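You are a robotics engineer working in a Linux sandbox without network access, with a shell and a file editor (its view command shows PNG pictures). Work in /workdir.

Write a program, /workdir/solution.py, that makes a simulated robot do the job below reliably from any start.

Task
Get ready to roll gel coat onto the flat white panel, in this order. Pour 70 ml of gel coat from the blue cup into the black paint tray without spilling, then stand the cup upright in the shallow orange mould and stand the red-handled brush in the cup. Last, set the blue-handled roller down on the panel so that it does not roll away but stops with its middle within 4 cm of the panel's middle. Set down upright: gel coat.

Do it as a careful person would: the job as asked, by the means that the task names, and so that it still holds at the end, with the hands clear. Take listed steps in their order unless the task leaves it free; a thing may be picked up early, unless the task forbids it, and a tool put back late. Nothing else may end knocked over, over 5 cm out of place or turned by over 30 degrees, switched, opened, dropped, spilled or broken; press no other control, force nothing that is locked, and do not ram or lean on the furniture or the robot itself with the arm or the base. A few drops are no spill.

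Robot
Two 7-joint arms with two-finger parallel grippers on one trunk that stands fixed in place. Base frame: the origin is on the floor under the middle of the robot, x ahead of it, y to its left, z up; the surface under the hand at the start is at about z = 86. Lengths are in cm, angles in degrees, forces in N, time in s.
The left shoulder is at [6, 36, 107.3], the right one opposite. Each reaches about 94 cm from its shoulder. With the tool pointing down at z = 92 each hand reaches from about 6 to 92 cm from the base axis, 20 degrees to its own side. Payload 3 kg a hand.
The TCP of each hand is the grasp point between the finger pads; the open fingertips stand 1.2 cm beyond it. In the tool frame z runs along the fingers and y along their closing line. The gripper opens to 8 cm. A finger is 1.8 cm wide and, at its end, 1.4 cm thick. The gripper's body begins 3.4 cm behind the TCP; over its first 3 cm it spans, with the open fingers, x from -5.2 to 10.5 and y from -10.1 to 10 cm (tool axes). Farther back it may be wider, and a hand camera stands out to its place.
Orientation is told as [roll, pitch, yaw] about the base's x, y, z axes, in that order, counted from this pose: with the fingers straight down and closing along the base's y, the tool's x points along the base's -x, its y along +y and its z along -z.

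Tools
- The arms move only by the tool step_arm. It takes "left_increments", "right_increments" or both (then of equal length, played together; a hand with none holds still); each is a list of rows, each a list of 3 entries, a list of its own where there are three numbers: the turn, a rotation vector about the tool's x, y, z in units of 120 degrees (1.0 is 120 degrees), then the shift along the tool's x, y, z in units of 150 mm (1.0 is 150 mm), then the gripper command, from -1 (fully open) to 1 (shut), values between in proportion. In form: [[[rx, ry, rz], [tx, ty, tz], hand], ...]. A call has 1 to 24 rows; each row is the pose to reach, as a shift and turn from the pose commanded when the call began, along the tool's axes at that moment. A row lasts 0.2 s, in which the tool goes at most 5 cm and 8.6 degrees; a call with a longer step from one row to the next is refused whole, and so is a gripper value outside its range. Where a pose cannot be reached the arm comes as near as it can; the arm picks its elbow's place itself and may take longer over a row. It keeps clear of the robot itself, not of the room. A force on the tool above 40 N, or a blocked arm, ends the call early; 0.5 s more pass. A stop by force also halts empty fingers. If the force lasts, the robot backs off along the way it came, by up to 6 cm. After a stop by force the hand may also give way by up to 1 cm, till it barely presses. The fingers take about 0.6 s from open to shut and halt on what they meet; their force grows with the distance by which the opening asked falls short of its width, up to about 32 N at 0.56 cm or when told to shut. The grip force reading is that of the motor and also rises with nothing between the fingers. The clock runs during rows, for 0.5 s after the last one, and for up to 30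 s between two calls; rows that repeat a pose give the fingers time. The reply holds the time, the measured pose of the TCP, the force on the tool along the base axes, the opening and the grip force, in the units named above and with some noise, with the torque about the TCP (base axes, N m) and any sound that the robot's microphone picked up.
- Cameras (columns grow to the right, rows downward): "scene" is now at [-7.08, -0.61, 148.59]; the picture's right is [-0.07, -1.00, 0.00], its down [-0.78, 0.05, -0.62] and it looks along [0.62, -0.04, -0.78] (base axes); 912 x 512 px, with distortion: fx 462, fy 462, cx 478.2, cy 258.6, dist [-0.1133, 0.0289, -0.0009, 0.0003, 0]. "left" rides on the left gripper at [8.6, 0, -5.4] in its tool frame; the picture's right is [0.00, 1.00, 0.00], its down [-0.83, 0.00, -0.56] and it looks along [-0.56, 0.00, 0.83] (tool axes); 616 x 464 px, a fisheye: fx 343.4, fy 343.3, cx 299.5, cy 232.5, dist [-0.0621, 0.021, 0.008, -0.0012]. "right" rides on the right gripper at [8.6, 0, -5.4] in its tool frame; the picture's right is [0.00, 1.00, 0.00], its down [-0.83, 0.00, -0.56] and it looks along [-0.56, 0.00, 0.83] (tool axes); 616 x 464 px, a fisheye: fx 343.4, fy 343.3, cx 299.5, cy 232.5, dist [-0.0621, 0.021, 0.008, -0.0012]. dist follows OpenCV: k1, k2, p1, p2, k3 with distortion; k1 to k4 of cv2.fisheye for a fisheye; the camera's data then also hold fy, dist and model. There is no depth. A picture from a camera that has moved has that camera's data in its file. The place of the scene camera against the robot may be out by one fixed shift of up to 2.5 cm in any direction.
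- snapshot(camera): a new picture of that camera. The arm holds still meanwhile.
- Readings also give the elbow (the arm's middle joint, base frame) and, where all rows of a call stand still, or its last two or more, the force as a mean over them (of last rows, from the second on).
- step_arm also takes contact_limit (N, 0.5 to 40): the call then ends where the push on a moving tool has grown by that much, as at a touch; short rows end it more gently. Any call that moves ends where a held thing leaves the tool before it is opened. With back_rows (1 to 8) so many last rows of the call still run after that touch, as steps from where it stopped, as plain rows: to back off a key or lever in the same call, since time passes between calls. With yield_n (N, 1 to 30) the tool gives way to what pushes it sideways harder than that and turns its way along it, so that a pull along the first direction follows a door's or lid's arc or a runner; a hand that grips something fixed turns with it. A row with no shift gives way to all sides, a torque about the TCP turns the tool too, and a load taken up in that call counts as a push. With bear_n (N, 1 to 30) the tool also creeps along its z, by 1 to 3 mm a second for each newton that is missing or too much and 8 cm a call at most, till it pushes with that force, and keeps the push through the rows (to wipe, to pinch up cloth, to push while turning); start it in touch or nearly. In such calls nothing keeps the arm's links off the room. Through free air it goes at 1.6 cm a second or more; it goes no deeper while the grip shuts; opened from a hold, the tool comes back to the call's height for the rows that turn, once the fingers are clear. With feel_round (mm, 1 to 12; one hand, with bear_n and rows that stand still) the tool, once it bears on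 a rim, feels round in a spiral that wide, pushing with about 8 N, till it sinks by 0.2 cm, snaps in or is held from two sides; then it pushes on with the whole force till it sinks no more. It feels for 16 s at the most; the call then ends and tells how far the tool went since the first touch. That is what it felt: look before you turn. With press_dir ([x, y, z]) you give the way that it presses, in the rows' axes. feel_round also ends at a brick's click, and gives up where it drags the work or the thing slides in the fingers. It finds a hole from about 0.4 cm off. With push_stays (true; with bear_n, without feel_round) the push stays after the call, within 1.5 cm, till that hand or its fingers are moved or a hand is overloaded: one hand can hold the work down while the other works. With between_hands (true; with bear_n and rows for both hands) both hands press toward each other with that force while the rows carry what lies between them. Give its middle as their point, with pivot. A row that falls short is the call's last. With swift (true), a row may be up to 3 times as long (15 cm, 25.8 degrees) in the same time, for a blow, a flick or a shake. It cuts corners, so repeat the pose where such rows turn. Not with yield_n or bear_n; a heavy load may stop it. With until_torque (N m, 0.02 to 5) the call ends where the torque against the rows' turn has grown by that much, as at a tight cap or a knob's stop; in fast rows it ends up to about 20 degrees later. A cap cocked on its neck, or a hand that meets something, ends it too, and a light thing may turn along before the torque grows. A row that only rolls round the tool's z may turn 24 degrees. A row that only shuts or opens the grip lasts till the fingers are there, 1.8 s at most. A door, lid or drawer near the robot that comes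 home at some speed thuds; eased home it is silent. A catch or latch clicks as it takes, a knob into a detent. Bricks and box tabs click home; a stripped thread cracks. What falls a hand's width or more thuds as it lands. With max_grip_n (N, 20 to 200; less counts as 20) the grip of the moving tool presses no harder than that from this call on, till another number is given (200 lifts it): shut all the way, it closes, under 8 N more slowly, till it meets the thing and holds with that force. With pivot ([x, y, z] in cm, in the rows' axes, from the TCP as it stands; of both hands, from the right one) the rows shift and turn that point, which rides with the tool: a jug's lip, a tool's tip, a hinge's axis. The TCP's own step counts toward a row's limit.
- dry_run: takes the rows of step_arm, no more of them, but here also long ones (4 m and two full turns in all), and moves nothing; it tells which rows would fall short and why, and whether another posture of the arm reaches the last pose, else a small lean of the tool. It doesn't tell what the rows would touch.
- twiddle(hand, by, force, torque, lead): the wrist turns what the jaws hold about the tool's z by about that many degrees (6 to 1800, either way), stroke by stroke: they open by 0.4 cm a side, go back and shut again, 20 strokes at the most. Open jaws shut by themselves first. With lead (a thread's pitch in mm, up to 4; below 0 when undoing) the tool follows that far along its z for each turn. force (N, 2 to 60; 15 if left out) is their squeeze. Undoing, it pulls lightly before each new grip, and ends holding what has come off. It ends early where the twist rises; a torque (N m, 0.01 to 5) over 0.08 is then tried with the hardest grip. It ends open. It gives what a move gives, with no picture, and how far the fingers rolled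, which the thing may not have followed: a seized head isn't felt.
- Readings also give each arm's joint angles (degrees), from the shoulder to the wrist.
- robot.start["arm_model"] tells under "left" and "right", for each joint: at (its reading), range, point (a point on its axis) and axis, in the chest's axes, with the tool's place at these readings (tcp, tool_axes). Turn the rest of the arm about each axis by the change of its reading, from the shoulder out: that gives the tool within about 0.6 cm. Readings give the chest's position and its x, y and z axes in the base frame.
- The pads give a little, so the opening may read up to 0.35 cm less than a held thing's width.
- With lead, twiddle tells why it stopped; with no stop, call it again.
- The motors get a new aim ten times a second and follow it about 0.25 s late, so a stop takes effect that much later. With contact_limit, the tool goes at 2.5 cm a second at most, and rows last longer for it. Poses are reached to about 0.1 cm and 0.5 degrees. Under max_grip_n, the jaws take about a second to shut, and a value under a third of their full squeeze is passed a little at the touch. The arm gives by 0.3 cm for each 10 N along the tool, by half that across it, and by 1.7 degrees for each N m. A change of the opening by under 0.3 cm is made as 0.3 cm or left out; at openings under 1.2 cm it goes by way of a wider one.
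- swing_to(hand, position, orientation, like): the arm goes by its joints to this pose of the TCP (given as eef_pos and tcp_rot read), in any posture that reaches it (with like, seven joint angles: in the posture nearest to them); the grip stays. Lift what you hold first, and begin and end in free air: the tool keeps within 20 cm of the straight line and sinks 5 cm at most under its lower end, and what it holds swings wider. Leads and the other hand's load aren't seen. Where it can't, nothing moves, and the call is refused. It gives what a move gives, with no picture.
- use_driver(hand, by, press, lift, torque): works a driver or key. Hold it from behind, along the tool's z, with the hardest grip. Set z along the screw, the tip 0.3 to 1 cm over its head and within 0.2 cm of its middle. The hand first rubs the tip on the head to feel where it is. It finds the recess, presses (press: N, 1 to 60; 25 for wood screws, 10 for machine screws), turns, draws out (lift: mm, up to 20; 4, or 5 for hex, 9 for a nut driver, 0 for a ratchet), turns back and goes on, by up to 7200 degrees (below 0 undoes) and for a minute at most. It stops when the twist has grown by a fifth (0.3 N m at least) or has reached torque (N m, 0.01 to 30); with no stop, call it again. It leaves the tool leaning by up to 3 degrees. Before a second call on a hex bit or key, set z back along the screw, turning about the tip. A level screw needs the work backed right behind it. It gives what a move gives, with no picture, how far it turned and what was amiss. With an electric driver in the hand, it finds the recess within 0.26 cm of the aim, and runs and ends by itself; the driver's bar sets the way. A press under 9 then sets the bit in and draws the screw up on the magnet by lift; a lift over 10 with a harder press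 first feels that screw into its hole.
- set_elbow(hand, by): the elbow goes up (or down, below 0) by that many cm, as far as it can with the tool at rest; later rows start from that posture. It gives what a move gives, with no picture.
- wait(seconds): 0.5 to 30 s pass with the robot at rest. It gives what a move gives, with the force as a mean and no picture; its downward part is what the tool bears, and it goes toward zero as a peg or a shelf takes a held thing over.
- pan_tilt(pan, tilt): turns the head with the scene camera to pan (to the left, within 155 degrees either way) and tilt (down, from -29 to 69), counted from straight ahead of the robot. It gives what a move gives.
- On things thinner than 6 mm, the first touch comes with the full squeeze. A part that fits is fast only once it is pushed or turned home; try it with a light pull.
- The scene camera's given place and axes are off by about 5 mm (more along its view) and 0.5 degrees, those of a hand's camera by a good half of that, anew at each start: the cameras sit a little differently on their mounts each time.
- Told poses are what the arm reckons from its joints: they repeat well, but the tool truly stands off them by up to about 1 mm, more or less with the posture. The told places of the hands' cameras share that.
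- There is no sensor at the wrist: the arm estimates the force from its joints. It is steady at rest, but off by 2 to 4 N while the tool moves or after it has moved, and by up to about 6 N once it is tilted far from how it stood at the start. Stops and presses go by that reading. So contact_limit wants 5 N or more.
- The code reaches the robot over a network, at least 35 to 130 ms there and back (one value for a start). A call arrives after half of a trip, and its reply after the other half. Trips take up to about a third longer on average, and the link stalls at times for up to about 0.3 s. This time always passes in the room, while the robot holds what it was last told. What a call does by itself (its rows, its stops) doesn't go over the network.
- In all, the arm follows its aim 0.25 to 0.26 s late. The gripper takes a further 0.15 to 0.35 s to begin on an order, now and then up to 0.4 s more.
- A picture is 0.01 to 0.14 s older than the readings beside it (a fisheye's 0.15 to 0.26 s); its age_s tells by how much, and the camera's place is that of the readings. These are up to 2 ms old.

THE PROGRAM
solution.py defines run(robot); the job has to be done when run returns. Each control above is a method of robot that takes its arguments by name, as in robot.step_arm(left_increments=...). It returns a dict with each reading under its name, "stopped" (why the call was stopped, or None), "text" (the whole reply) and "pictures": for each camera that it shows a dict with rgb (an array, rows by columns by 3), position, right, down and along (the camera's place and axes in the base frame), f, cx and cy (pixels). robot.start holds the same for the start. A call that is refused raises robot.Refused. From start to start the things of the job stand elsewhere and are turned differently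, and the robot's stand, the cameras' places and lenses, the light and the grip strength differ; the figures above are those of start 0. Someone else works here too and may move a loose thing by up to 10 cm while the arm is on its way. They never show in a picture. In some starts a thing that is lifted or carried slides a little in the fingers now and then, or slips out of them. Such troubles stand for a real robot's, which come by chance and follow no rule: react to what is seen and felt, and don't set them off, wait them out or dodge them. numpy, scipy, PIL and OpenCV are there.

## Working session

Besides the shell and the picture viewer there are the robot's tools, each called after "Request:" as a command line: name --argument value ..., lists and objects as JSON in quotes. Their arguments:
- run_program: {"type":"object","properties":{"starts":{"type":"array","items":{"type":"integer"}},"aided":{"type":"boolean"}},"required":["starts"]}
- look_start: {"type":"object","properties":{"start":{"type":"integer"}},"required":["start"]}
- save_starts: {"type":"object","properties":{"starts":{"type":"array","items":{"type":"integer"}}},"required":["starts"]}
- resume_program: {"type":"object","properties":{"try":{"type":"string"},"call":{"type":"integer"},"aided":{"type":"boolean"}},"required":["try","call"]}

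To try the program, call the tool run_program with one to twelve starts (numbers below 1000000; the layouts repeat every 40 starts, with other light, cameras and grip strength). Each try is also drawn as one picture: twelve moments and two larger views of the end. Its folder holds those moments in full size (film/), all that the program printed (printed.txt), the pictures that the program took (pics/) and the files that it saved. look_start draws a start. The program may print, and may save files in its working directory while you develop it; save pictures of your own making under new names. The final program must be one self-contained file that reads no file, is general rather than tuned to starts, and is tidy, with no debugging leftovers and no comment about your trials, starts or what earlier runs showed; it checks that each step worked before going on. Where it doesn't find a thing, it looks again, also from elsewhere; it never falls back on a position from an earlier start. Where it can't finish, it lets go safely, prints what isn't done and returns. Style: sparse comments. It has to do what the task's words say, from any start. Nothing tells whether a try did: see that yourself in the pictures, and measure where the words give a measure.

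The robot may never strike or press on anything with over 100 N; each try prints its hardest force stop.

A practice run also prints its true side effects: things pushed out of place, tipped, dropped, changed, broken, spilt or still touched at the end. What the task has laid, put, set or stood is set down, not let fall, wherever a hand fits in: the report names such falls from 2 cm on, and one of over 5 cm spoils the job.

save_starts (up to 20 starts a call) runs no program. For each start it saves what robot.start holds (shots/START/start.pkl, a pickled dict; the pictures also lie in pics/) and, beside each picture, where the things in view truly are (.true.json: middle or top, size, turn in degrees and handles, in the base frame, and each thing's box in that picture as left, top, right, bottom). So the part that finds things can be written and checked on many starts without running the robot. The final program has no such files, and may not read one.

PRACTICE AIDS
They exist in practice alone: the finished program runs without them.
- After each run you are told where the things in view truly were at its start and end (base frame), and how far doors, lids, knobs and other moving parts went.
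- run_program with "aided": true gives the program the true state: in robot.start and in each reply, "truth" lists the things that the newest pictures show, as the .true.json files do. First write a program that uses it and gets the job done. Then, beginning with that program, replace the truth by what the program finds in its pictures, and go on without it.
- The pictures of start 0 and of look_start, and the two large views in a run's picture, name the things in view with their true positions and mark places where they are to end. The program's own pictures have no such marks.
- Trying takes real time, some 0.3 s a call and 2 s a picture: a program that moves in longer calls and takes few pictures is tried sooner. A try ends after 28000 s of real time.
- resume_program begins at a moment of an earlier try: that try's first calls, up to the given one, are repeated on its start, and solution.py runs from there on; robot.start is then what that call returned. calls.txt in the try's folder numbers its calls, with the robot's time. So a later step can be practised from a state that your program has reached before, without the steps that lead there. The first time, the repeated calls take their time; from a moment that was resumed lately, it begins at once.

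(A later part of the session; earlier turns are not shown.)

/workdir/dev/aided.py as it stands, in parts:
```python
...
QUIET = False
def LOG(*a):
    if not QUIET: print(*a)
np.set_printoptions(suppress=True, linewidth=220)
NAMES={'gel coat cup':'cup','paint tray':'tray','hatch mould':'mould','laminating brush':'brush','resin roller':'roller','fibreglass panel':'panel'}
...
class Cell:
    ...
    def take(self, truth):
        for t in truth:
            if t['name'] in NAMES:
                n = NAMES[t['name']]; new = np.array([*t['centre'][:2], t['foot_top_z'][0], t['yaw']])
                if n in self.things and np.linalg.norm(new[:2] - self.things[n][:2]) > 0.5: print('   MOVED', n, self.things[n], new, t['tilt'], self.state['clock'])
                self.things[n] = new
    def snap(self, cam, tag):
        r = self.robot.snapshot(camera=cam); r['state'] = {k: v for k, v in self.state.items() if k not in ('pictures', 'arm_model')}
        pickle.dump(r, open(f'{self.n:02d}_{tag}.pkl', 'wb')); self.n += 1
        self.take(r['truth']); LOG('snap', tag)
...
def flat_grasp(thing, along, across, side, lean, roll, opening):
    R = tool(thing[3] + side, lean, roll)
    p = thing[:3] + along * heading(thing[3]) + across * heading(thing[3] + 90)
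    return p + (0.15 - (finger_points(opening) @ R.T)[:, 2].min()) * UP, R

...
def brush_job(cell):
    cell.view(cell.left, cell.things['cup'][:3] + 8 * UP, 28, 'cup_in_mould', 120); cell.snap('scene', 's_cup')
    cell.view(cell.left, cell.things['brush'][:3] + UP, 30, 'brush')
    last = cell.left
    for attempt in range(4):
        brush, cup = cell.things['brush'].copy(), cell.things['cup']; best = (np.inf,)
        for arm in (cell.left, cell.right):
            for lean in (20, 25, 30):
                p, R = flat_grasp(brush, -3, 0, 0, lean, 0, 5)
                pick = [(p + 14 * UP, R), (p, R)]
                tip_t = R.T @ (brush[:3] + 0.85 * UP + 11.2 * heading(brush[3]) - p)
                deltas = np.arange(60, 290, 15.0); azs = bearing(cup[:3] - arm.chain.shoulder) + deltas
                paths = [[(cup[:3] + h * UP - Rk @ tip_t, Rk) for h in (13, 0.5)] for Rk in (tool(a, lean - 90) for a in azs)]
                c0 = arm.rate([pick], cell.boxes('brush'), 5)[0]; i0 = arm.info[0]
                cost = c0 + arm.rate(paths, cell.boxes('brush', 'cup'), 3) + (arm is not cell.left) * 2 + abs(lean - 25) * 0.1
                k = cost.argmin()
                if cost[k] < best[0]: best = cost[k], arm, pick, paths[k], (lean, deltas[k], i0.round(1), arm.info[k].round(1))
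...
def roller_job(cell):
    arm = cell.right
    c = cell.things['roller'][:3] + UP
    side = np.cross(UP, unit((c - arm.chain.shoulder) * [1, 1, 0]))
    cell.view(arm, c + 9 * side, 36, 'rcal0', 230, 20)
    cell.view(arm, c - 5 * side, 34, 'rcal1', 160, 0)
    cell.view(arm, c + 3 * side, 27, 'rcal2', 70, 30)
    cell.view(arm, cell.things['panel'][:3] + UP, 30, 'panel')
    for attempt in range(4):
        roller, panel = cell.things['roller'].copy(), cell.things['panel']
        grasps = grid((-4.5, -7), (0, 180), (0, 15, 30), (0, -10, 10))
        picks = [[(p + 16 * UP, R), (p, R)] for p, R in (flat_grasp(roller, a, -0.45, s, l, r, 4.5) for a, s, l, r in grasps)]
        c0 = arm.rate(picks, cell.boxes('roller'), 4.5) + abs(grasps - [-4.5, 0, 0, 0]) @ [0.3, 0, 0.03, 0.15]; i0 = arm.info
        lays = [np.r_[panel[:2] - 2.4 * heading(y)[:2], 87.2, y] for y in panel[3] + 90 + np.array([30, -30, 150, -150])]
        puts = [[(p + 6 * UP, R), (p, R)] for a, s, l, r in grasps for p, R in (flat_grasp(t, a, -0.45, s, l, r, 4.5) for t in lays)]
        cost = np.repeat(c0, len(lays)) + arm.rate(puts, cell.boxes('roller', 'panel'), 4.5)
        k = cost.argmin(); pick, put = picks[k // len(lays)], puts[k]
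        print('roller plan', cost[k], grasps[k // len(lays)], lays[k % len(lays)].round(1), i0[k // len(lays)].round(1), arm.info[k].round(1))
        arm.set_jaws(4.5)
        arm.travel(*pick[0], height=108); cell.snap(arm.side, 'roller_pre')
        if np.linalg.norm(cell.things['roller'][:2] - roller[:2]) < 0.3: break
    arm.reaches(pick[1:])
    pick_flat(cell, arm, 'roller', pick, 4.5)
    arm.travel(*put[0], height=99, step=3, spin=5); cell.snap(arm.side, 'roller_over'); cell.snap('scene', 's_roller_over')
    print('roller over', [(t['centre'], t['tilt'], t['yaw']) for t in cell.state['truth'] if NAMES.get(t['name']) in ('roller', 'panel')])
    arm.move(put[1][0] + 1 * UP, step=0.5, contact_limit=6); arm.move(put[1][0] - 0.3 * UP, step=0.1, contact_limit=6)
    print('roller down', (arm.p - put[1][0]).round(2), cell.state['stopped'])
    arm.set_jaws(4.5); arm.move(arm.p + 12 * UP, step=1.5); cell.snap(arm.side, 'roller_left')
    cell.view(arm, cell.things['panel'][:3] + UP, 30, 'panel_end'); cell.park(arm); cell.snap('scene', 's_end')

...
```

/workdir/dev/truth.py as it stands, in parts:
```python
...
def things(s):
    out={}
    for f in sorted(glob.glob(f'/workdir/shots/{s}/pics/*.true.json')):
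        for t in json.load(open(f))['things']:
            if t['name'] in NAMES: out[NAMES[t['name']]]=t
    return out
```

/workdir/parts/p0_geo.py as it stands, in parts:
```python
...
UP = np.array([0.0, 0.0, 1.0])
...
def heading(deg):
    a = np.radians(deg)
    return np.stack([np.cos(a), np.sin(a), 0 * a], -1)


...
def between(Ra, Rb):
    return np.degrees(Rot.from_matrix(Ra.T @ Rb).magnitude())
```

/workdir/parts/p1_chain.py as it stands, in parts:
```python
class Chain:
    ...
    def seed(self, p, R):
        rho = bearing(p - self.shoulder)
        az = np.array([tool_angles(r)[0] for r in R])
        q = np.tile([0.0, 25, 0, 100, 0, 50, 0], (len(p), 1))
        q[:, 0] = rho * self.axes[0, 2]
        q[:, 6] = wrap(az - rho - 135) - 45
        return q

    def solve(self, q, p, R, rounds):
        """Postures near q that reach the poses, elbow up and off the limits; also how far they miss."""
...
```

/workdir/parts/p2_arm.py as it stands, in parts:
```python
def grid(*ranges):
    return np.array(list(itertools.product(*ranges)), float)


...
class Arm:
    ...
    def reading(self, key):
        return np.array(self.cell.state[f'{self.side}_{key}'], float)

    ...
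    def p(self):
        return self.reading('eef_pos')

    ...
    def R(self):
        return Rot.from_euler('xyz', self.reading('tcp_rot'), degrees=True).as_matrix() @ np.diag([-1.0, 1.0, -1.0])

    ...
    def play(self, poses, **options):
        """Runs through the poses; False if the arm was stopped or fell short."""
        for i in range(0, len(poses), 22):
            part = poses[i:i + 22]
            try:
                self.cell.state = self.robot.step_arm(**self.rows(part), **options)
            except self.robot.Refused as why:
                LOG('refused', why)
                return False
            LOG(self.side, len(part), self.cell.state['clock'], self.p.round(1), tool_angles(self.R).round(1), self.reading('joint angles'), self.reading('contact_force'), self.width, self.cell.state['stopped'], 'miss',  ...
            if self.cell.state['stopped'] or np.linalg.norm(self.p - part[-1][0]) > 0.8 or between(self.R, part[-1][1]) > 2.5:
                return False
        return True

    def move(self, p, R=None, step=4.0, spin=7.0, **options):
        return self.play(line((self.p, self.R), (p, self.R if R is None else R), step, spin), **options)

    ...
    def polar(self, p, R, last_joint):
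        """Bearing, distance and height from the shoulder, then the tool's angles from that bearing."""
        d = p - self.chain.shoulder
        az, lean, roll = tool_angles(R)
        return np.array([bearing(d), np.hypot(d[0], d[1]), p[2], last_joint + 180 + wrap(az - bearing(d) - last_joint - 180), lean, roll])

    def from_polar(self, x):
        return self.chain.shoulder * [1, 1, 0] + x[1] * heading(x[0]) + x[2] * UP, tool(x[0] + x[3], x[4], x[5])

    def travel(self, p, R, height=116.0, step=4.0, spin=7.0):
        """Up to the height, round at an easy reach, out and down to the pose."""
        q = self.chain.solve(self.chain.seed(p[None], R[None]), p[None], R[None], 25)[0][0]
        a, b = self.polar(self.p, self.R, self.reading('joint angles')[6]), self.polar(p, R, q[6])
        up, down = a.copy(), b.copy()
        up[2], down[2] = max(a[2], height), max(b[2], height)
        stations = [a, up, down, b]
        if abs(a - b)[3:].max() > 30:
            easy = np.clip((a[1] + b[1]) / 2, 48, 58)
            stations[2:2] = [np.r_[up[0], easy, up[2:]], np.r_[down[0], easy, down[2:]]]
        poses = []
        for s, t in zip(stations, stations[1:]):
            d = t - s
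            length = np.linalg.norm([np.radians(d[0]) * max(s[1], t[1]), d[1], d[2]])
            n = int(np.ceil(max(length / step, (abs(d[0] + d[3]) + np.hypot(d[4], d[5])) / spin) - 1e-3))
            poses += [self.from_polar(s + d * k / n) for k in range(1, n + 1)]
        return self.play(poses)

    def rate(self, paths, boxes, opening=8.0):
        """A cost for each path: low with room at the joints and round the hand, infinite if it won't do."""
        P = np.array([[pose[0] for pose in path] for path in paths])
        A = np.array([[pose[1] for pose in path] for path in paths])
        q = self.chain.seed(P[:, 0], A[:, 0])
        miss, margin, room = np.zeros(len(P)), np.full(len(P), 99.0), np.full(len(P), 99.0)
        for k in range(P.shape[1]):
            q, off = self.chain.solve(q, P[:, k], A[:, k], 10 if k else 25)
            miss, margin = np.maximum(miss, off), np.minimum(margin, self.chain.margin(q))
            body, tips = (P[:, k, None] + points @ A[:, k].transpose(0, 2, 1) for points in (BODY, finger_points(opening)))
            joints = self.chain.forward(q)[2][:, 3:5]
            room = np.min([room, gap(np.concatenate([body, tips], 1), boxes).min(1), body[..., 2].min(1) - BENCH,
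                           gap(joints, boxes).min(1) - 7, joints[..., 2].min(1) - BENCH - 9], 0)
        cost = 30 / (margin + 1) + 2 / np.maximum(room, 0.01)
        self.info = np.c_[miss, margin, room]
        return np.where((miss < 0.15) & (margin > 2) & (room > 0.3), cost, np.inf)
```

View /workdir/runs/010_start2/film.png

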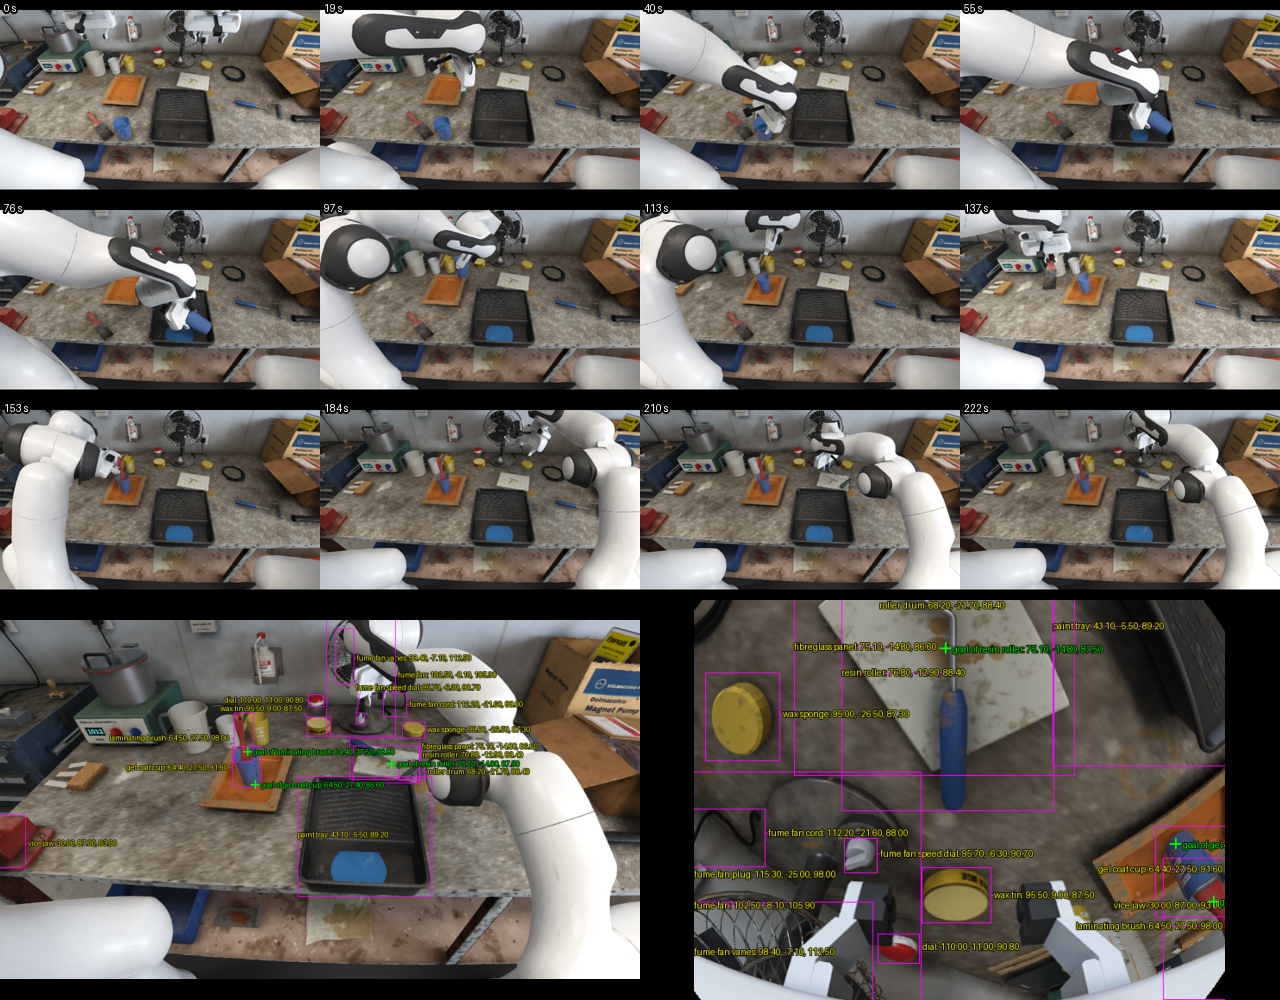

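```bash
cd /workdir; cut -c1-230 runs/010_start2/printed.txt | grep -v "^snap" | head -90
```

```text
right 19 5.2 [ 32. -68. 126.] [149.9  -0.   -0.1] [-11.6 -30.3 -28.8 116.4 -14.   90.6  -7.1] [-0.4  0.8  0.5] 7.99 None miss [0.04 0.   0.  ] 0.1
left 13 9.1 [ 32.1  68.  126. ] [-150.1    0.1    0. ] [-20.5 -28.  -22.7 116.5 -10.5  89.8 -10.7] [ 1.5 -1.4 -0.5] 7.99 None miss [0.11 0.01 0.  ] 0.1
left 20 14.0 [ 38.5  29.6 116.7] [-143.3   19.9    0.1] [  1.8 -31.6   1.  133.9  13.1  93.2  38.3] [ 1.4 -0.7 -0.3] 7.99 None miss [ 0.02  0.05 -0.03] 0.1
left 22 19.3 [ 38.4  11.8 114.6] [116.3  10.    0. ] [ 20.9 -22.9  15.4 129.    1.1  81.9 -29.3] [ 0.2 -0.5 -0.7] 7.99 None miss [ 0.03 -0.08 -0.06] 0.2
left 3 20.6 [ 29.1  18.9 114.7] [115.8  10.    0. ] [ 23.6 -44.9  12.  145.    3.1  87.8 -33. ] [-0.5 -0.9 -0.4] 7.99 None miss [0.06 0.07 0.02] 0.3
left 6 23.3 [ 35.   18.5 105.3] [101.3  27.   -0.1] [ 22.3 -23.8  16.8 143.7 -11.3  79.8 -38.1] [-1.1 -1.1 -0.4] 7.99 None miss [-0.1   0.04  0.03] 0.3
left 10 26.0 [ 65.5  22.4 113.3] [101.2  27.    0.3] [ 12.9  18.5   9.2  84.7 -25.   92.7 -54.5] [-1.9 -1.3 -1.1] 7.99 None miss [-0.   -0.06  0.02] 0.4
left 11 29.7 [ 40.9 -10.  119.1] [62.  27.2 -0.1] [ 37.   13.4  28.1  85.  -28.   99.6 -53.4] [-0.8 -2.3 -1.1] 7.99 None miss [ 0.14 -0.08 -0.15] 0.3
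cup grasp 160.0 [ 0.  26.8  3. ]
left 21 34.6 [36.  16.9 98.5] [130.4  35.    0.1] [ 20.8  -5.2  15.6 136.1  -6.4  83.1 -10.9] [ 0.8 -2.3 -0.6] 7.99 None miss [-0.07 -0.   -0.06] 0.1
dry every row is in reach
left 2 35.8 [36.1 16.8 94.6] [130.4  34.9   0.1] [ 20.7  -1.   15.7 138.   -7.4  77.3  -9.4] [-0.8 -0.9  0.3] 7.99 None miss [ 0.06 -0.02  0.02] 0.2
left 6 37.5 [32.8 20.7 94.6] [130.2  35.   -0.2] [ 20.1  -9.1  14.8 147.4  -7.   75.4 -11.9] [-0.8 -0.8 -0.6] 7.99 None miss [-0.03  0.06 -0.02] 0.3
left 6 39.6 [32.8 20.7 94.6] [130.4  35.   -0.3] [ 20.1  -9.1  14.8 147.4  -7.1  75.4 -11.8] [-0.9 -1.2 -0.9] 7.07 None miss [0.01 0.   0.01] 0.2
left 9 42.1 [ 32.9  20.7 104.6] [130.   35.2   0.3] [ 20.5 -18.4  14.  140.1  -5.4  91.6 -16. ] [-0.4 -0.2 -4.4] 7.07 None miss [ 0.08 -0.   -0.03] 0.4
pour [  0. 125.] [ 0.  30.9  2.9] -1.2
left 22 47.4 [ 31.8  -4.5 104.6] [73.4 35.1  0.2] [ 36.3   7.   31.4 113.8 -24.4  89.7 -31.5] [-1.6 -0.6 -2.4] 7.07 None miss [ 0.01 -0.04  0.03] 0.3
left 4 48.8 [ 32.1  -8.8 102.9] [68.5 34.8 -0.3] [ 38.8  14.4  32.3 107.9 -29.1  89.2 -31.3] [-1.  -0.4 -1. ] 7.07 None miss [0.04 0.03 0.03] 0.4
   MOVED cup [32.8 20.7 96.  79. ] [32.2 -8.7 94.3 17. ] 0 48.8
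dry every row is in reach
left 22 54.7 [ 32.3  -8.1 101.4] [ 68.9 -29.    0.1] [ 32.3  -7.1  22.4 139.5  45.1  39.1 -89.9] [ 0.5  0.3 -1.8] 7.07 None miss [-0.07 -0.06  0.04] 0.5
left 1 55.5 [ 32.4  -8.  101.2] [ 68.3 -31.   -0.4] [ 32.6  -7.   21.8 140.   48.7  38.7 -93.9] [ 1.4 -2.3 -1.6] 7.07 None miss [ 0.01 -0.02  0.01] 0.3
   MOVED cup [32.2 -8.7 94.3 17. ] [ 31.2 -10.9  92.8  -3. ] 65 64.1
left 19 68.6 [ 32.   -8.8 102.9] [68.3 34.9  0.2] [ 38.4  14.7  32.8 107.5 -29.   89.7 -31.4] [-1.6 -1.1 -0.5] 7.07 None miss [-0.01 -0.03  0.02] 0.2
   MOVED cup [ 31.2 -10.9  92.8  -3. ] [32.1 -8.6 94.3 17. ] 1 70.6
left 22 75.9 [ 32.5  -7.8 100.8] [ 68.5 -34.    0. ] [ 32.5  -6.7  21.2 140.5  53.7  39.1 -98.6] [-0.9 -2.2 -0.5] 7.07 None miss [ 0.01 -0.01 -0.04] 0.1
left 1 76.7 [ 32.4  -7.7 100.6] [ 68.5 -35.9  -0.1] [  32.7   -6.7   20.6  141.    57.2   39.3 -101.9] [-0.4 -1.9 -1.1] 7.07 None miss [-0.04  0.04  0.01] 0.1
   MOVED cup [32.1 -8.6 94.3 17. ] [ 31.2 -10.7  92.7  -6. ] 70 85.3
left 19 89.8 [ 32.   -8.8 103. ] [68.7 34.9  0.1] [ 38.2  14.9  33.1 107.3 -29.   89.9 -31. ] [-1.8 -0.8 -2.3] 7.07 None miss [-0.01 -0.03  0.06] 0.2
   MOVED cup [ 31.2 -10.7  92.7  -6. ] [32.1 -8.6 94.3 18. ] 1 91.8
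stand 90.0 [ 0.  61.5  5.1]
left 22 96.9 [ 61.3  14.9 108.7] [80.7 34.9 -0.2] [ 16.5  14.6  16.3  99.1 -36.   84.  -57.1] [-1.8 -3.  -1.4] 7.07 None miss [ 0.03  0.   -0.07] 0.2
left 2 97.9 [ 63.2  18.3 109.2] [81.5 35.  -0.1] [ 14.3  14.6  14.7  98.5 -36.5  82.9 -59.8] [-2.1 -0.6 -2.2] 7.07 None miss [ 0.02 -0.07  0.02] 0.2
   MOVED cup [32.1 -8.6 94.3 18. ] [ 63.2  18.5 100.5  30. ] 1 97.9
left 10 100.6 [64.4 27.3 99.2] [81.5 35.  -0.1] [  8.3  16.2  10.1 111.3 -41.5  66.1 -58.5] [-2.7 -1.4 -0.3] 7.07 None miss [-0.04  0.1  -0.05] 0.2
   MOVED cup [ 63.2  18.5 100.5  30. ] [64.5 27.5 90.5 30. ] 1 100.6
left 4 102.1 [64.5 27.1 96.1] [81.5 35.  -0.2] [  8.5  18.9   9.7 112.  -43.   63.6 -55.9] [-2.  -1.4 -1.7] 7.07 None miss [ 0.02 -0.09  0.07] 0.1
left 14 105.1 [64.5 27.2 95.2] [81.5 35.  -0.2] [  8.5  19.5   9.6 112.3 -43.4  62.8 -55.3] [-1.4 -1.2 -0.2] 7.07 stopped in row 12 (left hand): the force on the tool changed by as much as was asked; the commanded pose now lies on
cup down [-0.02 -0.02  0.03] stopped in row 12 (left hand): the force on the tool changed by as much as was asked; the commanded pose now lies on the row's line, as far along as the tool got
left 6 107.3 [64.5 27.2 95.2] [81.2 34.9  0.4] [  8.5  19.7   9.6 112.  -43.   63.2 -55.8] [-2.  -1.2 -0.4] 7.99 None miss [0.01 0.   0.01] 0.5
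left 5 109.1 [63.8 22.3 95.2] [82.2 34.9 -0.2] [ 11.9  21.5  11.4 109.1 -41.8  66.8 -52. ] [-2.8  0.9 -0.3] 7.99 None miss [ 0.04  0.02 -0.01] 0.5
left 5 110.7 [ 63.7  22.2 103.2] [81.5 35.3 -0.2] [ 12.   15.4  12.3 106.3 -38.9  73.8 -58. ] [-2.  -0.5 -1.3] 7.99 None miss [-0.04 -0.08 -0.05] 0.4
left 7 112.8 [ 65.4  22.6 113.9] [101.6  26.9   0.2] [ 11.2  18.4  11.1  84.1 -25.5  93.7 -54.2] [-1.2 -1.8 -2.3] 7.99 None miss [0.02 0.01 0.01] 0.2
left 18 117.2 [ 43.1  36.5 108.3] [-174.6   26.7   -0.1] [ -1.3 -14.   -0.3 129.7   1.5  91.    3.3] [ 1.3 -2.   0.3] 7.99 None miss [-0.1  -0.03 -0.02] 0.4
brush plan 3.7686943912112487 left (25, np.float64(90.0), array([ 0. , 21.4,  1.3]), array([ 0. , 68.5,  5. ]))
left 6 119.7 [ 43.1  36.6 108.3] [-174.6   27.    -0.1] [ -1.4 -13.8  -0.4 129.4   1.5  91.3   3.3] [ 0.9 -1.1 -0.6] 5.0 None miss [0.01 0.03 0.05] 0.3
left 16 123.6 [ 40.3  38.3 101.6] [-133.2   24.9    0.1] [ -6.2 -19.7  -5.  146.1  13.3  74.4  30.3] [-0.2 -0.7 -1.3] 5.0 None miss [0.03 0.04 0.03] 0.2
dry every row is in reach
left 6 125.6 [40.2 38.3 90.6] [-132.8   25.1    0. ] [ -5.2  -6.7  -5.1 152.   17.2  56.4  24.7] [-0.5 -0.8  0.7] 5.0 None miss [0.   0.03 0.  ] 0.2
left 7 127.6 [40.3 38.3 87.6] [-133.2   25.1    0. ] [ -4.8  -2.   -5.  152.4  18.9  51.6  22.4] [ 0.4 -0.8  0.4] 5.0 None miss [ 0.02 -0.    0.  ] 0.2
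left 6 129.8 [40.3 38.3 87.6] [-133.2   25.1    0. ] [ -4.8  -2.   -4.9 152.4  18.8  51.6  22.4] [ 0.3 -1.1  0.6] 2.28 None miss [0.   0.   0.01] 0.0
   MOVED brush [  38.2   36.1   86.  -133. ] [  37.6   35.5   86.  -133. ] 0 129.8
brush width 2.28 [ 0.3 -1.1  0.6]
left 6 131.7 [40.2 38.3 93.6] [-133.2   25.     0. ] [ -5.5 -11.   -5.1 151.1  15.6  61.3  26.4] [ 0.  -1.7 -1.8] 2.28 None miss [-0.08  0.   -0.04] 0.1
brush lifted True None 2.28 [([37.5, 35.4, 92.8], 0, -133.0)]
left 22 136.8 [ 54.1  36.8 113.7] [-169.2    2.5   -0.2] [ -0.4 -12.5  -0.6 122.1   0.1  72.8   9.8] [ 0.1  0.3 -0.6] 2.28 None miss [ 0.07 -0.08 -0.06] 0.3
left 22 141.7 [ 53.8  31.6 113.8] [110.8 -47.1   0.3] [ 32.6 -24.7 -36.7 138.1  38.8  53.2 -94.2] [-0.9  0.8 -0.2] 2.28 None miss [0.   0.04 0.05] 0.3
left 12 144.7 [ 64.4  28.2 113.8] [ 81.5 -65.1  -0.2] [  35.5   23.9  -55.6   99.2   73.4  108.3 -126. ] [-2.2  0.5 -0.8] 2.28 None miss [-0.06 -0.01 -0.05] 0.1
   MOVED brush [  37.5   35.4   91.9 -133. ] [ 64.4  27.4  98.9 -82. ] 90 144.7
brush over [([64.4, 27.5, 91.6], 0, 30.0), ([64.4, 27.4, 109.9], 90, -77.0)]
left 14 148.3 [ 64.6  28.3 106.9] [ 81.7 -65.   -0.1] [  34.    29.   -53.5  102.4   75.2  106.5 -132.7] [-1.  -1.2  0.2] 2.28 None miss [0.05 0.08 0.11] 0.2
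left 22 153.4 [ 64.6  28.2 101.9] [ 81.6 -65.    0. ] [  32.9   33.5  -51.8  103.8   77.1  105.4 -137.3] [-0.4 -0.6  1.6] 2.28 stopped in row 22 (left hand): the force on the tool changed by as much as was asked; the commanded pos
brush down [ 0.06 -0.07  0.61] stopped in row 22 (left hand): the force on the tool changed by as much as was asked; the commanded pose now lies on the row's line, as far along as the tool got
left 6 156.1 [ 64.6  28.2 101.9] [ 81.6 -65.   -0.1] [  32.8   33.5  -51.8  103.8   77.2  105.4 -137.3] [-0.3 -0.4  1.7] 7.96 None miss [-0.01  0.01  0.  ] 0.1
left 8 158.4 [ 65.5  35.1 103.9] [ 81.6 -65.    0. ] [  23.3   36.1  -51.    96.2   74.6  112.3 -137.3] [-1.2 -2.1 -0.7] 7.96 None miss [-0.04  0.01  0.01] 0.1
left 5 160.1 [ 65.5  35.2 122. ] [ 81.7 -64.8   0. ] [  23.5   26.5  -54.8   84.2   74.9  120.5 -119.2] [-0.5 -0.4 -0.2] 7.96 None miss [-0.05  0.05  0.05] 0.2
left 22 165.1 [ 47.6  64.3 124.6] [169.  -20.9   0.2] [ -0.8 -22.9 -32.2 118.    2.7  66.4 -44.3] [-1.3 -2.4 -0.7] 7.96 None miss [ 0.03 -0.05 -0.11] 0.3
left 12 168.1 [ 32.   68.  125.9] [-150.2   -0.1   -0.1] [-15.1 -29.6 -26.4 116.8 -12.8  90.   -8.7] [ 0.1 -0.4 -0.2] 7.96 None miss [ 0.    0.05 -0.11] 0.2
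right 14 172.3 [ 56.7 -40.  114.8] [-136.1   19.8    0.2] [ 13.1  -0.5 -12.2 106.3 -13.6  88.9 -40.9] [1.1 0.6 1.8] 7.99 None miss [-0.14  0.03  0.06] 0.3
right 20 177.0 [ 45.5 -48.  111.1] [132.9  -5.    0.2] [ -0.6 -28.7 -13.6 141.5 -10.6  62.8  38.8] [0.6 0.6 0.4] 7.99 None miss [ 0.02 -0.06  0.  ] 0.2
right 16 180.9 [ 53.2 -51.9 105.3] [82.3 27.3 -0.1] [ -4.8  -2.4 -22.3 124.3  26.5  69.7  58.7] [-1.   1.3  0.7] 7.99 None miss [-0.09  0.01  0.05] 0.3
right 13 184.4 [ 77.  -19.3 108.1] [112.1  26.9   0.2] [ 9.  41.6 -5.1 57.1 28.9 90.2 70.7] [-1.4  0.   0.5] 7.99 None miss [ 0.05  0.13 -0.18] 0.2
roller plan 2.303317652806334 [-4.5  0.   0.   0. ] [ 76.7 -13.   87.2 228. ] [ 0.  34.1  4.8] [ 0.  42.3  6. ]
right 6 186.8 [ 77.  -19.4 108.1] [112.1  26.9   0.2] [ 9.  41.6 -5.1 57.1 28.9 90.2 70.7] [-1.4  0.1  0.2] 4.49 None miss [-0.01 -0.02  0.  ] 0.0
right 22 191.8 [ 63.8 -40.3 108.1] [-145.6    7.6    0. ] [  2.1   8.6  -5.2 105.   -4.   72.5 -36.1] [0.5 1.5 0.9] 4.49 None miss [-0.03 -0.    0.05] 0.2
right 12 194.8 [ 53.8 -45.3 103.3] [-106.2    0.1    0.2] [ -4.3  -7.8  -6.5 133.5  -1.3  54.1 -83.9] [-0.7  0.4  0.9] 4.49 None miss [-0.08  0.03 -0.03] 0.3
dry every row is in reach
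right 7 196.9 [ 53.9 -45.3  90.3] [-106.1   -0.3   -0.1] [ -4.4   5.9  -6.6 139.4   1.7  34.8 -86.3] [1.  1.4 1. ] 4.49 None miss [ 0.03  0.04 -0.02] 0.3
right 6 198.8 [ 53.9 -45.4  87.3] [-106.1    0.2    0. ] [ -4.5   9.9  -6.4 139.9   1.9  30.3 -86.2] [0.7 1.2 0. ] 4.49 None miss [ 0.   -0.07 -0.01] 0.2
right 6 201.0 [ 53.9 -45.4  87.4] [-106.1    0.2    0. ] [ -4.4   9.9  -6.4 139.8   1.8  30.3 -86.2] [0.8 1.4 0.3] 2.35 None miss [0.03 0.04 0.02] 0.0
roller width 2.35 [0.8 1.4 0.3]
right 6 202.9 [ 53.9 -45.3  93.3] [-106.1    0.3   -0.2] [ -4.3   2.1  -6.7 138.7  -0.1  39.6 -84.7] [ 0.4  0.4 -1.7] 2.35 None miss [-0.07  0.04 -0.04] 0.2
roller lifted True None 2.35 [([53.2, -49.7, 92.4], 9, -106.0)]
right 22 208.0 [ 73.9 -11.3  99.1] [-131.4   -0.2   -0.3] [ 19.3  35.6   0.8  78.9  -0.1  65.5 -28.6] [ 0.3  0.1 -0.9] 2.35 None miss [-0.1   0.03  0.12] 0.7
right 4 209.6 [79.5 -9.4 94.5] [-132.4    0.     0.5] [ 19.7  53.3   0.6  55.2  -0.9  71.3 -27.3] [-0.2  0.1 -1.3] 2.35 None miss [ 0.11 -0.07 -0.01] 0.6
   MOVED roller [  53.2  -49.7   89.1 -106. ] [  77.   -12.9   89.  -132. ] 14 209.6
roller over [([77.0, -12.9, 93.2], 14, -132.0), ([75.1, -14.8, 86.6], 0, 168.0)]
right 10 212.3 [79.3 -9.4 89.5] [-132.3    0.1    0.5] [ 19.7  55.5   0.7  58.7  -1.1  65.6 -27.2] [-0.1  0.4  1.2] 2.31 None miss [-0.09 -0.02 -0.02] 0.1
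right 13 215.9 [79.4 -9.3 88.7] [-132.3   -0.2    0.6] [ 19.6  56.1   0.7  58.8  -1.1  64.6 -27.2] [1.1 0.8 1.5] 2.31 stopped in row 13 (right hand): the force on the tool changed by as much as was asked; the commanded pose now li
roller down [-0.01  0.05  0.17] stopped in row 13 (right hand): the force on the tool changed by as much as was asked; the commanded pose now lies on the row's line, as far along as the tool got
```

```bash
cd /workdir; python - <<'E'
s=open('parts/p2_arm.py').read()
a=s.index("    def travel("); b=s.index("    def rate(")
s=s[:a]+'''    def above(self, x, height, easy):
        """The polar pose x raised to the height, and drawn toward the easy distance as far as the joints ask."""
        options = np.tile(x, (9, 1))
        options[:, 1], options[:, 2] = np.linspace(x[1], easy, 9), max(x[2], height)
        if options[0, 2] > x[2]:
            fine = self.rate([[self.from_polar(o)] for o in options], []) < 3.5
            return options[fine.argmax() if fine.any() else 0]
        return options[0]

    def travel(self, p, R, height=110.0, step=4.0, spin=7.0):
        """Up to the height, round at an easy distance, out and down to the pose."""
        q = self.chain.solve(self.chain.seed(p[None], R[None]), p[None], R[None], 25)[0][0]
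        a, b = self.polar(self.p, self.R, self.reading('joint angles')[6]), self.polar(p, R, q[6])
        easy = np.clip((a[1] + b[1]) / 2, 50, 58)
        up, down = self.above(a, height, easy), self.above(b, height, easy)
        stations = [a, up, down, b]
        if abs(a - b)[3:].max() > 30:
            stations[2:2] = [np.r_[up[0], easy, up[2:]], np.r_[down[0], easy, down[2:]]]
        poses = []
        for s, t in zip(stations, stations[1:]):
            d = t - s
            length = np.linalg.norm([np.radians(d[0]) * max(s[1], t[1]), d[1], d[2]])
            n = int(np.ceil(max(length / step, (abs(d[0] + d[3]) + np.hypot(d[4], d[5])) / spin) - 1e-3))
            poses += [self.from_polar(s + d * k / n) for k in range(1, n + 1)]
        return self.play(poses)

'''+s[b:]
s=s.replace("""            if self.cell.state['stopped'] or np.linalg.norm(self.p - part[-1][0]) > 0.8 or between(self.R, part[-1][1]) > 2.5:
""","""            if self.cell.state['stopped'] or np.linalg.norm(self.p - part[-1][0]) > 0.8 or between(self.R, part[-1][1]) > 2.5:
                LOG('   !! SHORT' if not self.cell.state['stopped'] else '   stop', self.cell.state['text'][:300].replace('\\n', ' ') if not self.cell.state['stopped'] else '')
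""")
open('parts/p2_arm.py','w').write(s)
s=open('dev/aided.py').read()
s=s.replace("""def LOG(*a):
    if not QUIET: print(*a)
""","""import builtins
def LOG(*a):
    with open('log.txt', 'a') as f: builtins.print(*a, file=f)
def print(*a):
    LOG('##', *a)
""")
s=s.replace("flat_grasp(brush, -3,","flat_grasp(brush, -3.8,").replace("grid((-4.5, -7),","grid((-3.2, -6),").replace("abs(grasps - [-4.5, 0, 0, 0]) @ [0.3, 0, 0.03, 0.15]","abs(grasps - [-3.2, 0, 15, 0]) @ [0.5, 0.003, 0.03, 0.15]")
s=s.replace("panel[:2] - 2.4 * heading(y)","panel[:2] - 2.0 * heading(y)").replace("[30, -30, 150, -150]","[35, -35, 145, -145]").replace("arm.travel(*put[0], height=99,","arm.travel(*put[0], height=106,").replace("[[(p + 6 * UP, R), (p, R)] for a","[[(p + 9 * UP, R), (p, R)] for a")
s=s.replace("""if n in self.things and np.linalg.norm(new[:2] - self.things[n][:2]) > 0.5: print""","""if n in self.things and np.linalg.norm(new[:2] - self.things[n][:2]) > 0.5 and min(self.left.jaws, self.right.jaws) < 1 and max(self.left.jaws, self.right.jaws) < 1: print""")
s=s.replace("arm.move(arm.p + 12 * UP, step=1.5); cell.snap(arm.side, 'roller_left')","arm.move(arm.p + 9 * UP, step=1.5); cell.snap(arm.side, 'roller_left')")
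open('dev/aided.py','w').write(s)
E
cat parts/p0_geo.py parts/p1_chain.py parts/p2_arm.py parts/p3_cam.py dev/aided.py > solution.py
```

```text
(no output)
```

Request:
run_program --starts '[0,1,4,6,14,18]' --aided true

```text
start 0: the program ran to its end; ended at 245 s after 121 calls; force stops 0; side effects: none; picture: runs/011_start0/film.png
truly, at the start (base frame, cm): gel coat cup middle [50.6, 17.1, 91.0], turned 160.0 degrees; paint tray middle [45.7, -4.9, 89.2], turned 173.0 degrees; mould top [59.4, 35.1, 86.6], turned 177.0 degrees; laminating brush middle [34.0, 32.5, 86.8], turned -91.0 degrees; resin roller middle [57.5, -49.1, 87.2], turned -26.0 degrees; fibreglass panel middle [76.3, -1.8, 86.6], turned 165.0 degrees; hatch mould middle [59.4, 35.1, 87.3], turned 177.0 degrees; fume fan vanes middle [98.4, -7.1, 112.5], turned to 0.0 degrees (shut 0.0, open 180.0); mixing cup middle [84.5, 39.0, 91.0], turned -90.0 degrees; resin jug middle [83.3, 53.0, 93.2], turned 100.0 degrees; mixing cup middle [86.5, 29.0, 91.0], turned -90.0 degrees
truly, at the end (base frame, cm): gel coat cup middle [58.4, 33.7, 91.6], turned 168.0 degrees; paint tray middle [45.7, -4.9, 89.2], turned 173.0 degrees; mould top [59.4, 35.1, 86.6], turned 177.0 degrees; laminating brush middle [58.9, 35.5, 97.9], turned -105.0 degrees; resin roller middle [76.9, -3.6, 88.4], turned 110.0 degrees; fibreglass panel middle [76.3, -1.8, 86.6], turned 165.0 degrees; left carton flap middle [69.1, -70.0, 99.0], turned to 200.2 degrees (shut 0.0, open 190.0); black cable middle [85.5, -44.9, 86.4]
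truly, parts that move: fume fan vanes turns from 0 (shut) to 180 (open) degrees: 0 at the start, 0 to 0 on the way, 0 at the end; front carton flap turns from 0 (shut) to 190 (open) degrees: 214.2 at the start, 214.2 to 214.2 on the way, 214.2 at the end; vice jaw slides from 0 (shut) to 80 (open) mm: 0 at the start, 0 to 0 on the way, 0 at the end; resin scale tare button slides from 0 (shut) to 2 (open) mm: -0 at the start, -0 to -0 on the way, -0 at the end; fume fan speed dial turns from 0 (shut) to 120 (open) degrees: 0 at the start, 0 to 0 on the way, 0 at the end; vent cock turns from 0 (shut) to 90 (open) degrees: 0 at the start, 0 to 0 on the way, 0 at the end; pump switch turns from 0 (shut) to 90 (open) degrees: 0 at the start, 0 to 0 on the way, 0 at the end; roller drum turns from 0 (shut) to 360 (open) degrees: 0.9 at the start, 0.3 to 12.7 on the way, 12.7 at the end

start 1: the program ran to its end; ended at 232 s after 124 calls; force stops 0; side effects: none; picture: runs/011_start1/film.png
truly, at the start (base frame, cm): gel coat cup middle [35.0, 15.0, 91.0], turned -90.0 degrees; paint tray middle [40.0, -10.0, 89.2], turned -90.0 degrees; mould top [55.8, 29.8, 86.6], turned 80.0 degrees; laminating brush middle [26.7, 29.6, 86.8], turned -159.0 degrees; resin roller middle [37.0, -42.9, 87.2], turned 72.0 degrees; fibreglass panel middle [65.6, -7.0, 86.6], turned -177.0 degrees; fume fan vanes middle [88.5, -2.1, 112.5], turned to 0.0 degrees (shut 0.0, open 180.0); hatch mould middle [55.8, 29.8, 87.3], turned 80.0 degrees; roller drum middle [41.2, -31.4, 87.2], turned to 0.9 degrees (shut 0.0, open 360.0); fume fan speed dial middle [85.7, -1.3, 90.7], turned to 0.0 degrees (shut 0.0, open 120.0); wax sponge middle [85.0, -21.5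, 87.3]; fume fan middle [92.5, -3.1, 105.9], turned -105.0 degrees; black cable middle [75.5, -39.9, 86.4]
truly, at the end (base frame, cm): gel coat cup middle [56.0, 29.9, 91.6], turned -100.0 degrees; paint tray middle [40.0, -10.0, 89.2], turned -90.0 degrees; mould top [55.8, 29.8, 86.6], turned 80.0 degrees; laminating brush middle [31.7, 31.6, 86.8], turned -156.0 degrees; resin roller middle [66.6, -8.9, 88.4], turned 131.0 degrees; fibreglass panel middle [65.6, -7.0, 86.6], turned -177.0 degrees; front carton flap middle [37.0, -90.3, 97.9], turned to 214.2 degrees (shut 0.0, open 190.0); left carton flap middle [59.1, -65.0, 99.0], turned to 200.2 degrees (shut 0.0, open 190.0); wiring bag middle [58.3, -82.2, 96.7]; rubber mallet middle [33.0, -79.7, 88.6], turned -94.0 degrees; wiring bag middle [58.3, -82.2, 92.8], turned -89.0 degrees
truly, parts that move: fume fan vanes turns from 0 (shut) to 180 (open) degrees: 0 at the start, 0 to 0 on the way, 0 at the end; roller drum turns from 0 (shut) to 360 (open) degrees: 0.9 at the start, -38.1 to 52.4 on the way, 52.4 at the end; fume fan speed dial turns from 0 (shut) to 120 (open) degrees: 0 at the start, 0 to 0 on the way, 0 at the end; front carton flap turns from 0 (shut) to 190 (open) degrees: 214.2 at the start, 214.2 to 214.2 on the way, 214.2 at the end; left carton flap turns from 0 (shut) to 190 (open) degrees: 200.2 at the start, 200.2 to 200.2 on the way, 200.2 at the end; catalyst pump slides from 0 (shut) to 13 (open) mm: -0 at the start, -0 to -0 on the way, -0 at the end; vice jaw slides from 0 (shut) to 80 (open) mm: 0 at the start, 0 to 0 on the way, 0 at the end; dial turns from 0 (shut) to 355 (open) degrees: 0 at the start, 0 to 0 on the way, 0 at the end

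start 4: the program ran to its end; ended at 246 s after 125 calls; force stops 0; side effects: none; picture: runs/011_start4/film.png
truly, at the start (base frame, cm): gel coat cup middle [45.1, 21.6, 91.0], turned -91.0 degrees; paint tray middle [37.2, -28.9, 89.2], turned -179.0 degrees; mould top [61.5, 25.0, 86.6], turned -90.0 degrees; laminating brush middle [30.7, 12.7, 86.8], turned -47.0 degrees; resin roller middle [43.9, -56.5, 87.2], turned -167.0 degrees; fibreglass panel middle [72.7, -13.6, 86.6], turned 6.0 degrees; hatch mould middle [61.5, 25.0, 87.3], turned -90.0 degrees; fume fan vanes middle [93.5, -12.1, 112.5], turned to 0.0 degrees (shut 0.0, open 180.0); mixing cup middle [81.5, 24.0, 91.0], turned -90.0 degrees; mixing cup middle [79.5, 34.0, 91.0], turned -90.0 degrees; fume fan speed dial middle [90.7, -11.3, 90.7], turned to 0.0 degrees (shut 0.0, open 120.0); wax sponge middle [90.0, -31.5, 87.3]; fume fan middle [97.5, -13.1, 105.9], turned -105.0 degrees; black cable middle [80.5, -49.9, 86.4]
truly, at the end (base frame, cm): gel coat cup middle [61.2, 26.6, 91.6], turned -98.0 degrees; paint tray middle [37.2, -28.9, 89.2], turned -179.0 degrees; mould top [61.5, 25.0, 86.6], turned -90.0 degrees; laminating brush middle [61.3, 24.7, 97.9], turned 93.0 degrees; resin roller middle [36.2, -53.9, 87.2], turned -148.0 degrees; fibreglass panel middle [72.7, -13.6, 86.6], turned 6.0 degrees; roller drum middle [25.5, -59.9, 87.2], turned to 278.5 degrees (shut 0.0, open 360.0); left carton flap middle [64.1, -75.0, 99.0], turned to 200.2 degrees (shut 0.0, open 190.0); front carton flap middle [42.0, -100.3, 97.9], turned to 214.2 degrees (shut 0.0, open 190.0)
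truly, parts that move: fume fan vanes turns from 0 (shut) to 180 (open) degrees: 0 at the start, 0 to 0 on the way, 0 at the end; fume fan speed dial turns from 0 (shut) to 120 (open) degrees: 0 at the start, 0 to 0 on the way, 0 at the end; roller drum turns from 0 (shut) to 360 (open) degrees: 0.9 at the start, 0.9 to 278.5 on the way, 278.5 at the end; left carton flap turns from 0 (shut) to 190 (open) degrees: 200.2 at the start, 200.2 to 200.2 on the way, 200.2 at the end; front carton flap turns from 0 (shut) to 190 (open) degrees: 214.2 at the start, 214.2 to 214.2 on the way, 214.2 at the end; catalyst pump slides from 0 (shut) to 13 (open) mm: -0 at the start, -0 to -0 on the way, -0 at the end; resin scale tare button slides from 0 (shut) to 2 (open) mm: -0 at the start, -0 to -0 on the way, -0 at the end; vice jaw slides from 0 (shut) to 80 (open) mm: 0 at the start, 0 to 0 on the way, 0 at the end

start 6: the program ran to its end; ended at 241 s after 122 calls; force stops 0; side effects: none; picture: runs/011_start6/film.png
truly, at the start (base frame, cm): gel coat cup middle [42.2, 3.6, 91.0], turned 86.0 degrees; paint tray middle [36.8, -19.9, 89.2], turned 173.0 degrees; mould top [53.9, 25.3, 86.6], turned -2.0 degrees; laminating brush middle [31.1, 17.8, 86.8], turned -88.0 degrees; resin roller middle [33.9, -47.9, 87.2], turned -18.0 degrees; fibreglass panel middle [66.5, -23.6, 86.6], turned -170.0 degrees; mixing cup middle [81.5, 24.0, 91.0], turned -90.0 degrees; hatch mould middle [53.9, 25.3, 87.3], turned -2.0 degrees; fume fan vanes middle [93.5, -12.1, 112.5], turned to 0.0 degrees (shut 0.0, open 180.0); roller drum middle [45.4, -52.2, 87.2], turned to 1.2 degrees (shut 0.0, open 360.0); mixing cup middle [79.5, 34.0, 91.0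], turned -90.0 degrees; catalyst pump middle [102.4, 25.0, 113.1], slid to -0.0 (shut 0.0, open 1.3); wax tin middle [90.5, 4.0, 87.5], turned -90.0 degrees; black cable middle [80.5, -49.9, 86.4]; fume fan speed dial middle [90.7, -11.3, 90.7], turned to 0.0 degrees (shut 0.0, open 120.0); left carton flap middle [64.1, -75.0, 99.0], turned to 200.2 degrees (shut 0.0, open 190.0)
truly, at the end (base frame, cm): gel coat cup middle [53.8, 25.4, 91.6], turned 116.0 degrees; paint tray middle [36.8, -19.9, 89.2], turned 173.0 degrees; mould top [53.9, 25.3, 86.6], turned -2.0 degrees; laminating brush middle [53.7, 25.3, 98.0], turned 97.0 degrees; resin roller middle [65.6, -25.4, 88.4], turned 65.0 degrees; fibreglass panel middle [66.5, -23.6, 86.6], turned -170.0 degrees; vice jaw middle [25.0, 82.0, 93.0], slid to 0.0 (shut 0.0, open 8.0); vice screw bar middle [17.5, 82.0, 90.6], turned to 0.0 degrees (shut 0.0, open 200.0); left carton flap middle [64.1, -75.0, 99.0], turned to 200.2 degrees (shut 0.0, open 190.0); front carton flap middle [42.0, -100.3, 97.9], turned to 214.2 degrees (shut 0.0, open 190.0)
truly, parts that move: fume fan vanes turns from 0 (shut) to 180 (open) degrees: 0 at the start, 0 to 0 on the way, 0 at the end; roller drum turns from 0 (shut) to 360 (open) degrees: 1.2 at the start, -41.2 to 41.1 on the way, 40.9 at the end; catalyst pump slides from 0 (shut) to 13 (open) mm: -0 at the start, -0 to -0 on the way, -0 at the end; fume fan speed dial turns from 0 (shut) to 120 (open) degrees: 0 at the start, 0 to 0 on the way, 0 at the end; left carton flap turns from 0 (shut) to 190 (open) degrees: 200.2 at the start, 200.2 to 200.2 on the way, 200.2 at the end; front carton flap turns from 0 (shut) to 190 (open) degrees: 214.2 at the start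, 214.2 to 214.2 on the way, 214.2 at the end; resin scale tare button slides from 0 (shut) to 2 (open) mm: -0 at the start, -0 to -0 on the way, -0 at the end; vice jaw slides from 0 (shut) to 80 (open) mm: 0 at the start, 0 to 0 on the way, 0 at the end

start 14: the program ran to its end; ended at 240 s after 124 calls; force stops 1, the hardest at 50 N; side effects: none; picture: runs/011_start14/film.png
truly, at the start (base frame, cm): gel coat cup middle [58.9, 23.6, 91.0], turned -115.0 degrees; paint tray middle [55.2, -7.0, 89.2], turned 91.0 degrees; mould top [76.5, 35.0, 86.6], turned -90.0 degrees; laminating brush middle [50.7, 47.5, 86.8], turned -152.0 degrees; resin roller middle [48.0, -37.7, 87.3], turned -159.0 degrees; fibreglass panel middle [83.9, -4.3, 86.6], turned 161.0 degrees; hatch mould middle [76.5, 35.0, 87.3], turned -90.0 degrees
truly, at the end (base frame, cm): gel coat cup middle [76.5, 35.1, 91.6], turned -103.0 degrees; paint tray middle [55.2, -7.0, 89.2], turned 91.0 degrees; mould top [76.5, 35.0, 86.6], turned -90.0 degrees; laminating brush middle [76.5, 35.2, 98.0], turned -61.0 degrees; resin roller middle [48.6, -37.8, 87.3], turned -163.0 degrees; fibreglass panel middle [83.9, -4.3, 86.6], turned 161.0 degrees; vice jaw middle [40.0, 92.0, 93.0], slid to 0.0 (shut 0.0, open 8.0); vice screw bar middle [32.5, 92.0, 90.6], turned to 0.0 degrees (shut 0.0, open 200.0); roller drum middle [37.1, -41.3, 85.3], turned to -13.7 degrees (shut 0.0, open 360.0)
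truly, parts that move: front carton flap turns from 0 (shut) to 190 (open) degrees: 214.2 at the start, 214.2 to 214.2 on the way, 214.2 at the end; vice jaw slides from 0 (shut) to 80 (open) mm: 0 at the start, 0 to 0 on the way, 0 at the end; vice screw bar turns from 0 (shut) to 200 (open) degrees: 0 at the start, 0 to 0 on the way, 0 at the end; catalyst pump slides from 0 (shut) to 13 (open) mm: -0 at the start, -0 to -0 on the way, -0 at the end; resin scale tare button slides from 0 (shut) to 2 (open) mm: -0 at the start, -0 to -0 on the way, -0 at the end; roller drum turns from 0 (shut) to 360 (open) degrees: 45.5 at the start, -13.7 to 45.5 on the way, -13.7 at the end; fume fan vanes turns from 0 (shut) to 180 (open) degrees: 0 at the start, 0 to 0 on the way, 0 at the end; fume fan speed dial turns from 0 (shut) to 120 (open) degrees: 0 at the start, 0 to 0 on the way, 0 at the end

start 18: the program ran to its end; ended at 206 s after 119 calls; force stops 0; side effects: none; picture: runs/011_start18/film.png
truly, at the start (base frame, cm): gel coat cup middle [58.2, 27.1, 91.0], turned 92.0 degrees; paint tray middle [59.1, 2.3, 89.2], turned 178.0 degrees; mould top [68.8, 47.0, 86.6], turned 174.0 degrees; laminating brush middle [45.3, 45.5, 86.8], turned -83.0 degrees; resin roller middle [48.5, -39.0, 87.2], turned 5.0 degrees; fibreglass panel middle [86.7, -7.0, 86.6], turned -9.0 degrees; hatch mould middle [68.8, 47.0, 87.3], turned 174.0 degrees
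truly, at the end (base frame, cm): gel coat cup middle [68.6, 47.0, 91.6], turned 114.0 degrees; paint tray middle [59.1, 2.3, 89.2], turned 178.0 degrees; mould top [68.8, 47.0, 86.6], turned 174.0 degrees; laminating brush middle [45.9, 53.3, 86.8], turned -86.0 degrees; resin roller middle [48.4, -38.7, 87.2], turned 5.0 degrees; fibreglass panel middle [86.7, -7.0, 86.6], turned -9.0 degrees; roller drum middle [60.6, -38.1, 87.2], turned to 8.7 degrees (shut 0.0, open 360.0); left carton flap middle [79.1, -55.0, 99.0], turned to 200.2 degrees (shut 0.0, open 190.0); wiring bag middle [78.4, -72.2, 96.7]; front carton flap middle [57.0, -80.3, 97.9], turned to 214.2 degrees (shut 0.0, open 190.0); rubber mallet middle [53.0, -69.7, 88.6], turned -94.0 degrees
truly, parts that move: front carton flap turns from 0 (shut) to 190 (open) degrees: 214.2 at the start, 214.2 to 214.2 on the way, 214.2 at the end; resin scale tare button slides from 0 (shut) to 2 (open) mm: -0 at the start, -0 to -0 on the way, -0 at the end; roller drum turns from 0 (shut) to 360 (open) degrees: 1.2 at the start, 1.2 to 9.9 on the way, 8.7 at the end; fume fan speed dial turns from 0 (shut) to 120 (open) degrees: 0 at the start, 0 to 0 on the way, 0 at the end; fume fan vanes turns from 0 (shut) to 180 (open) degrees: 0 at the start, 0 to 0 on the way, 0 at the end; vent cock turns from 0 (shut) to 90 (open) degrees: 0 at the start, 0 to 0 on the way, 0 at the end; vice jaw slides from 0 (shut) to 80 (open) mm: 0 at the start, 0 to 0 on the way, 0 at the end; left carton flap turns from 0 (shut) to 190 (open) degrees: 200.2 at the start, 200.2 to 200.2 on the way, 200.2 at the end
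```

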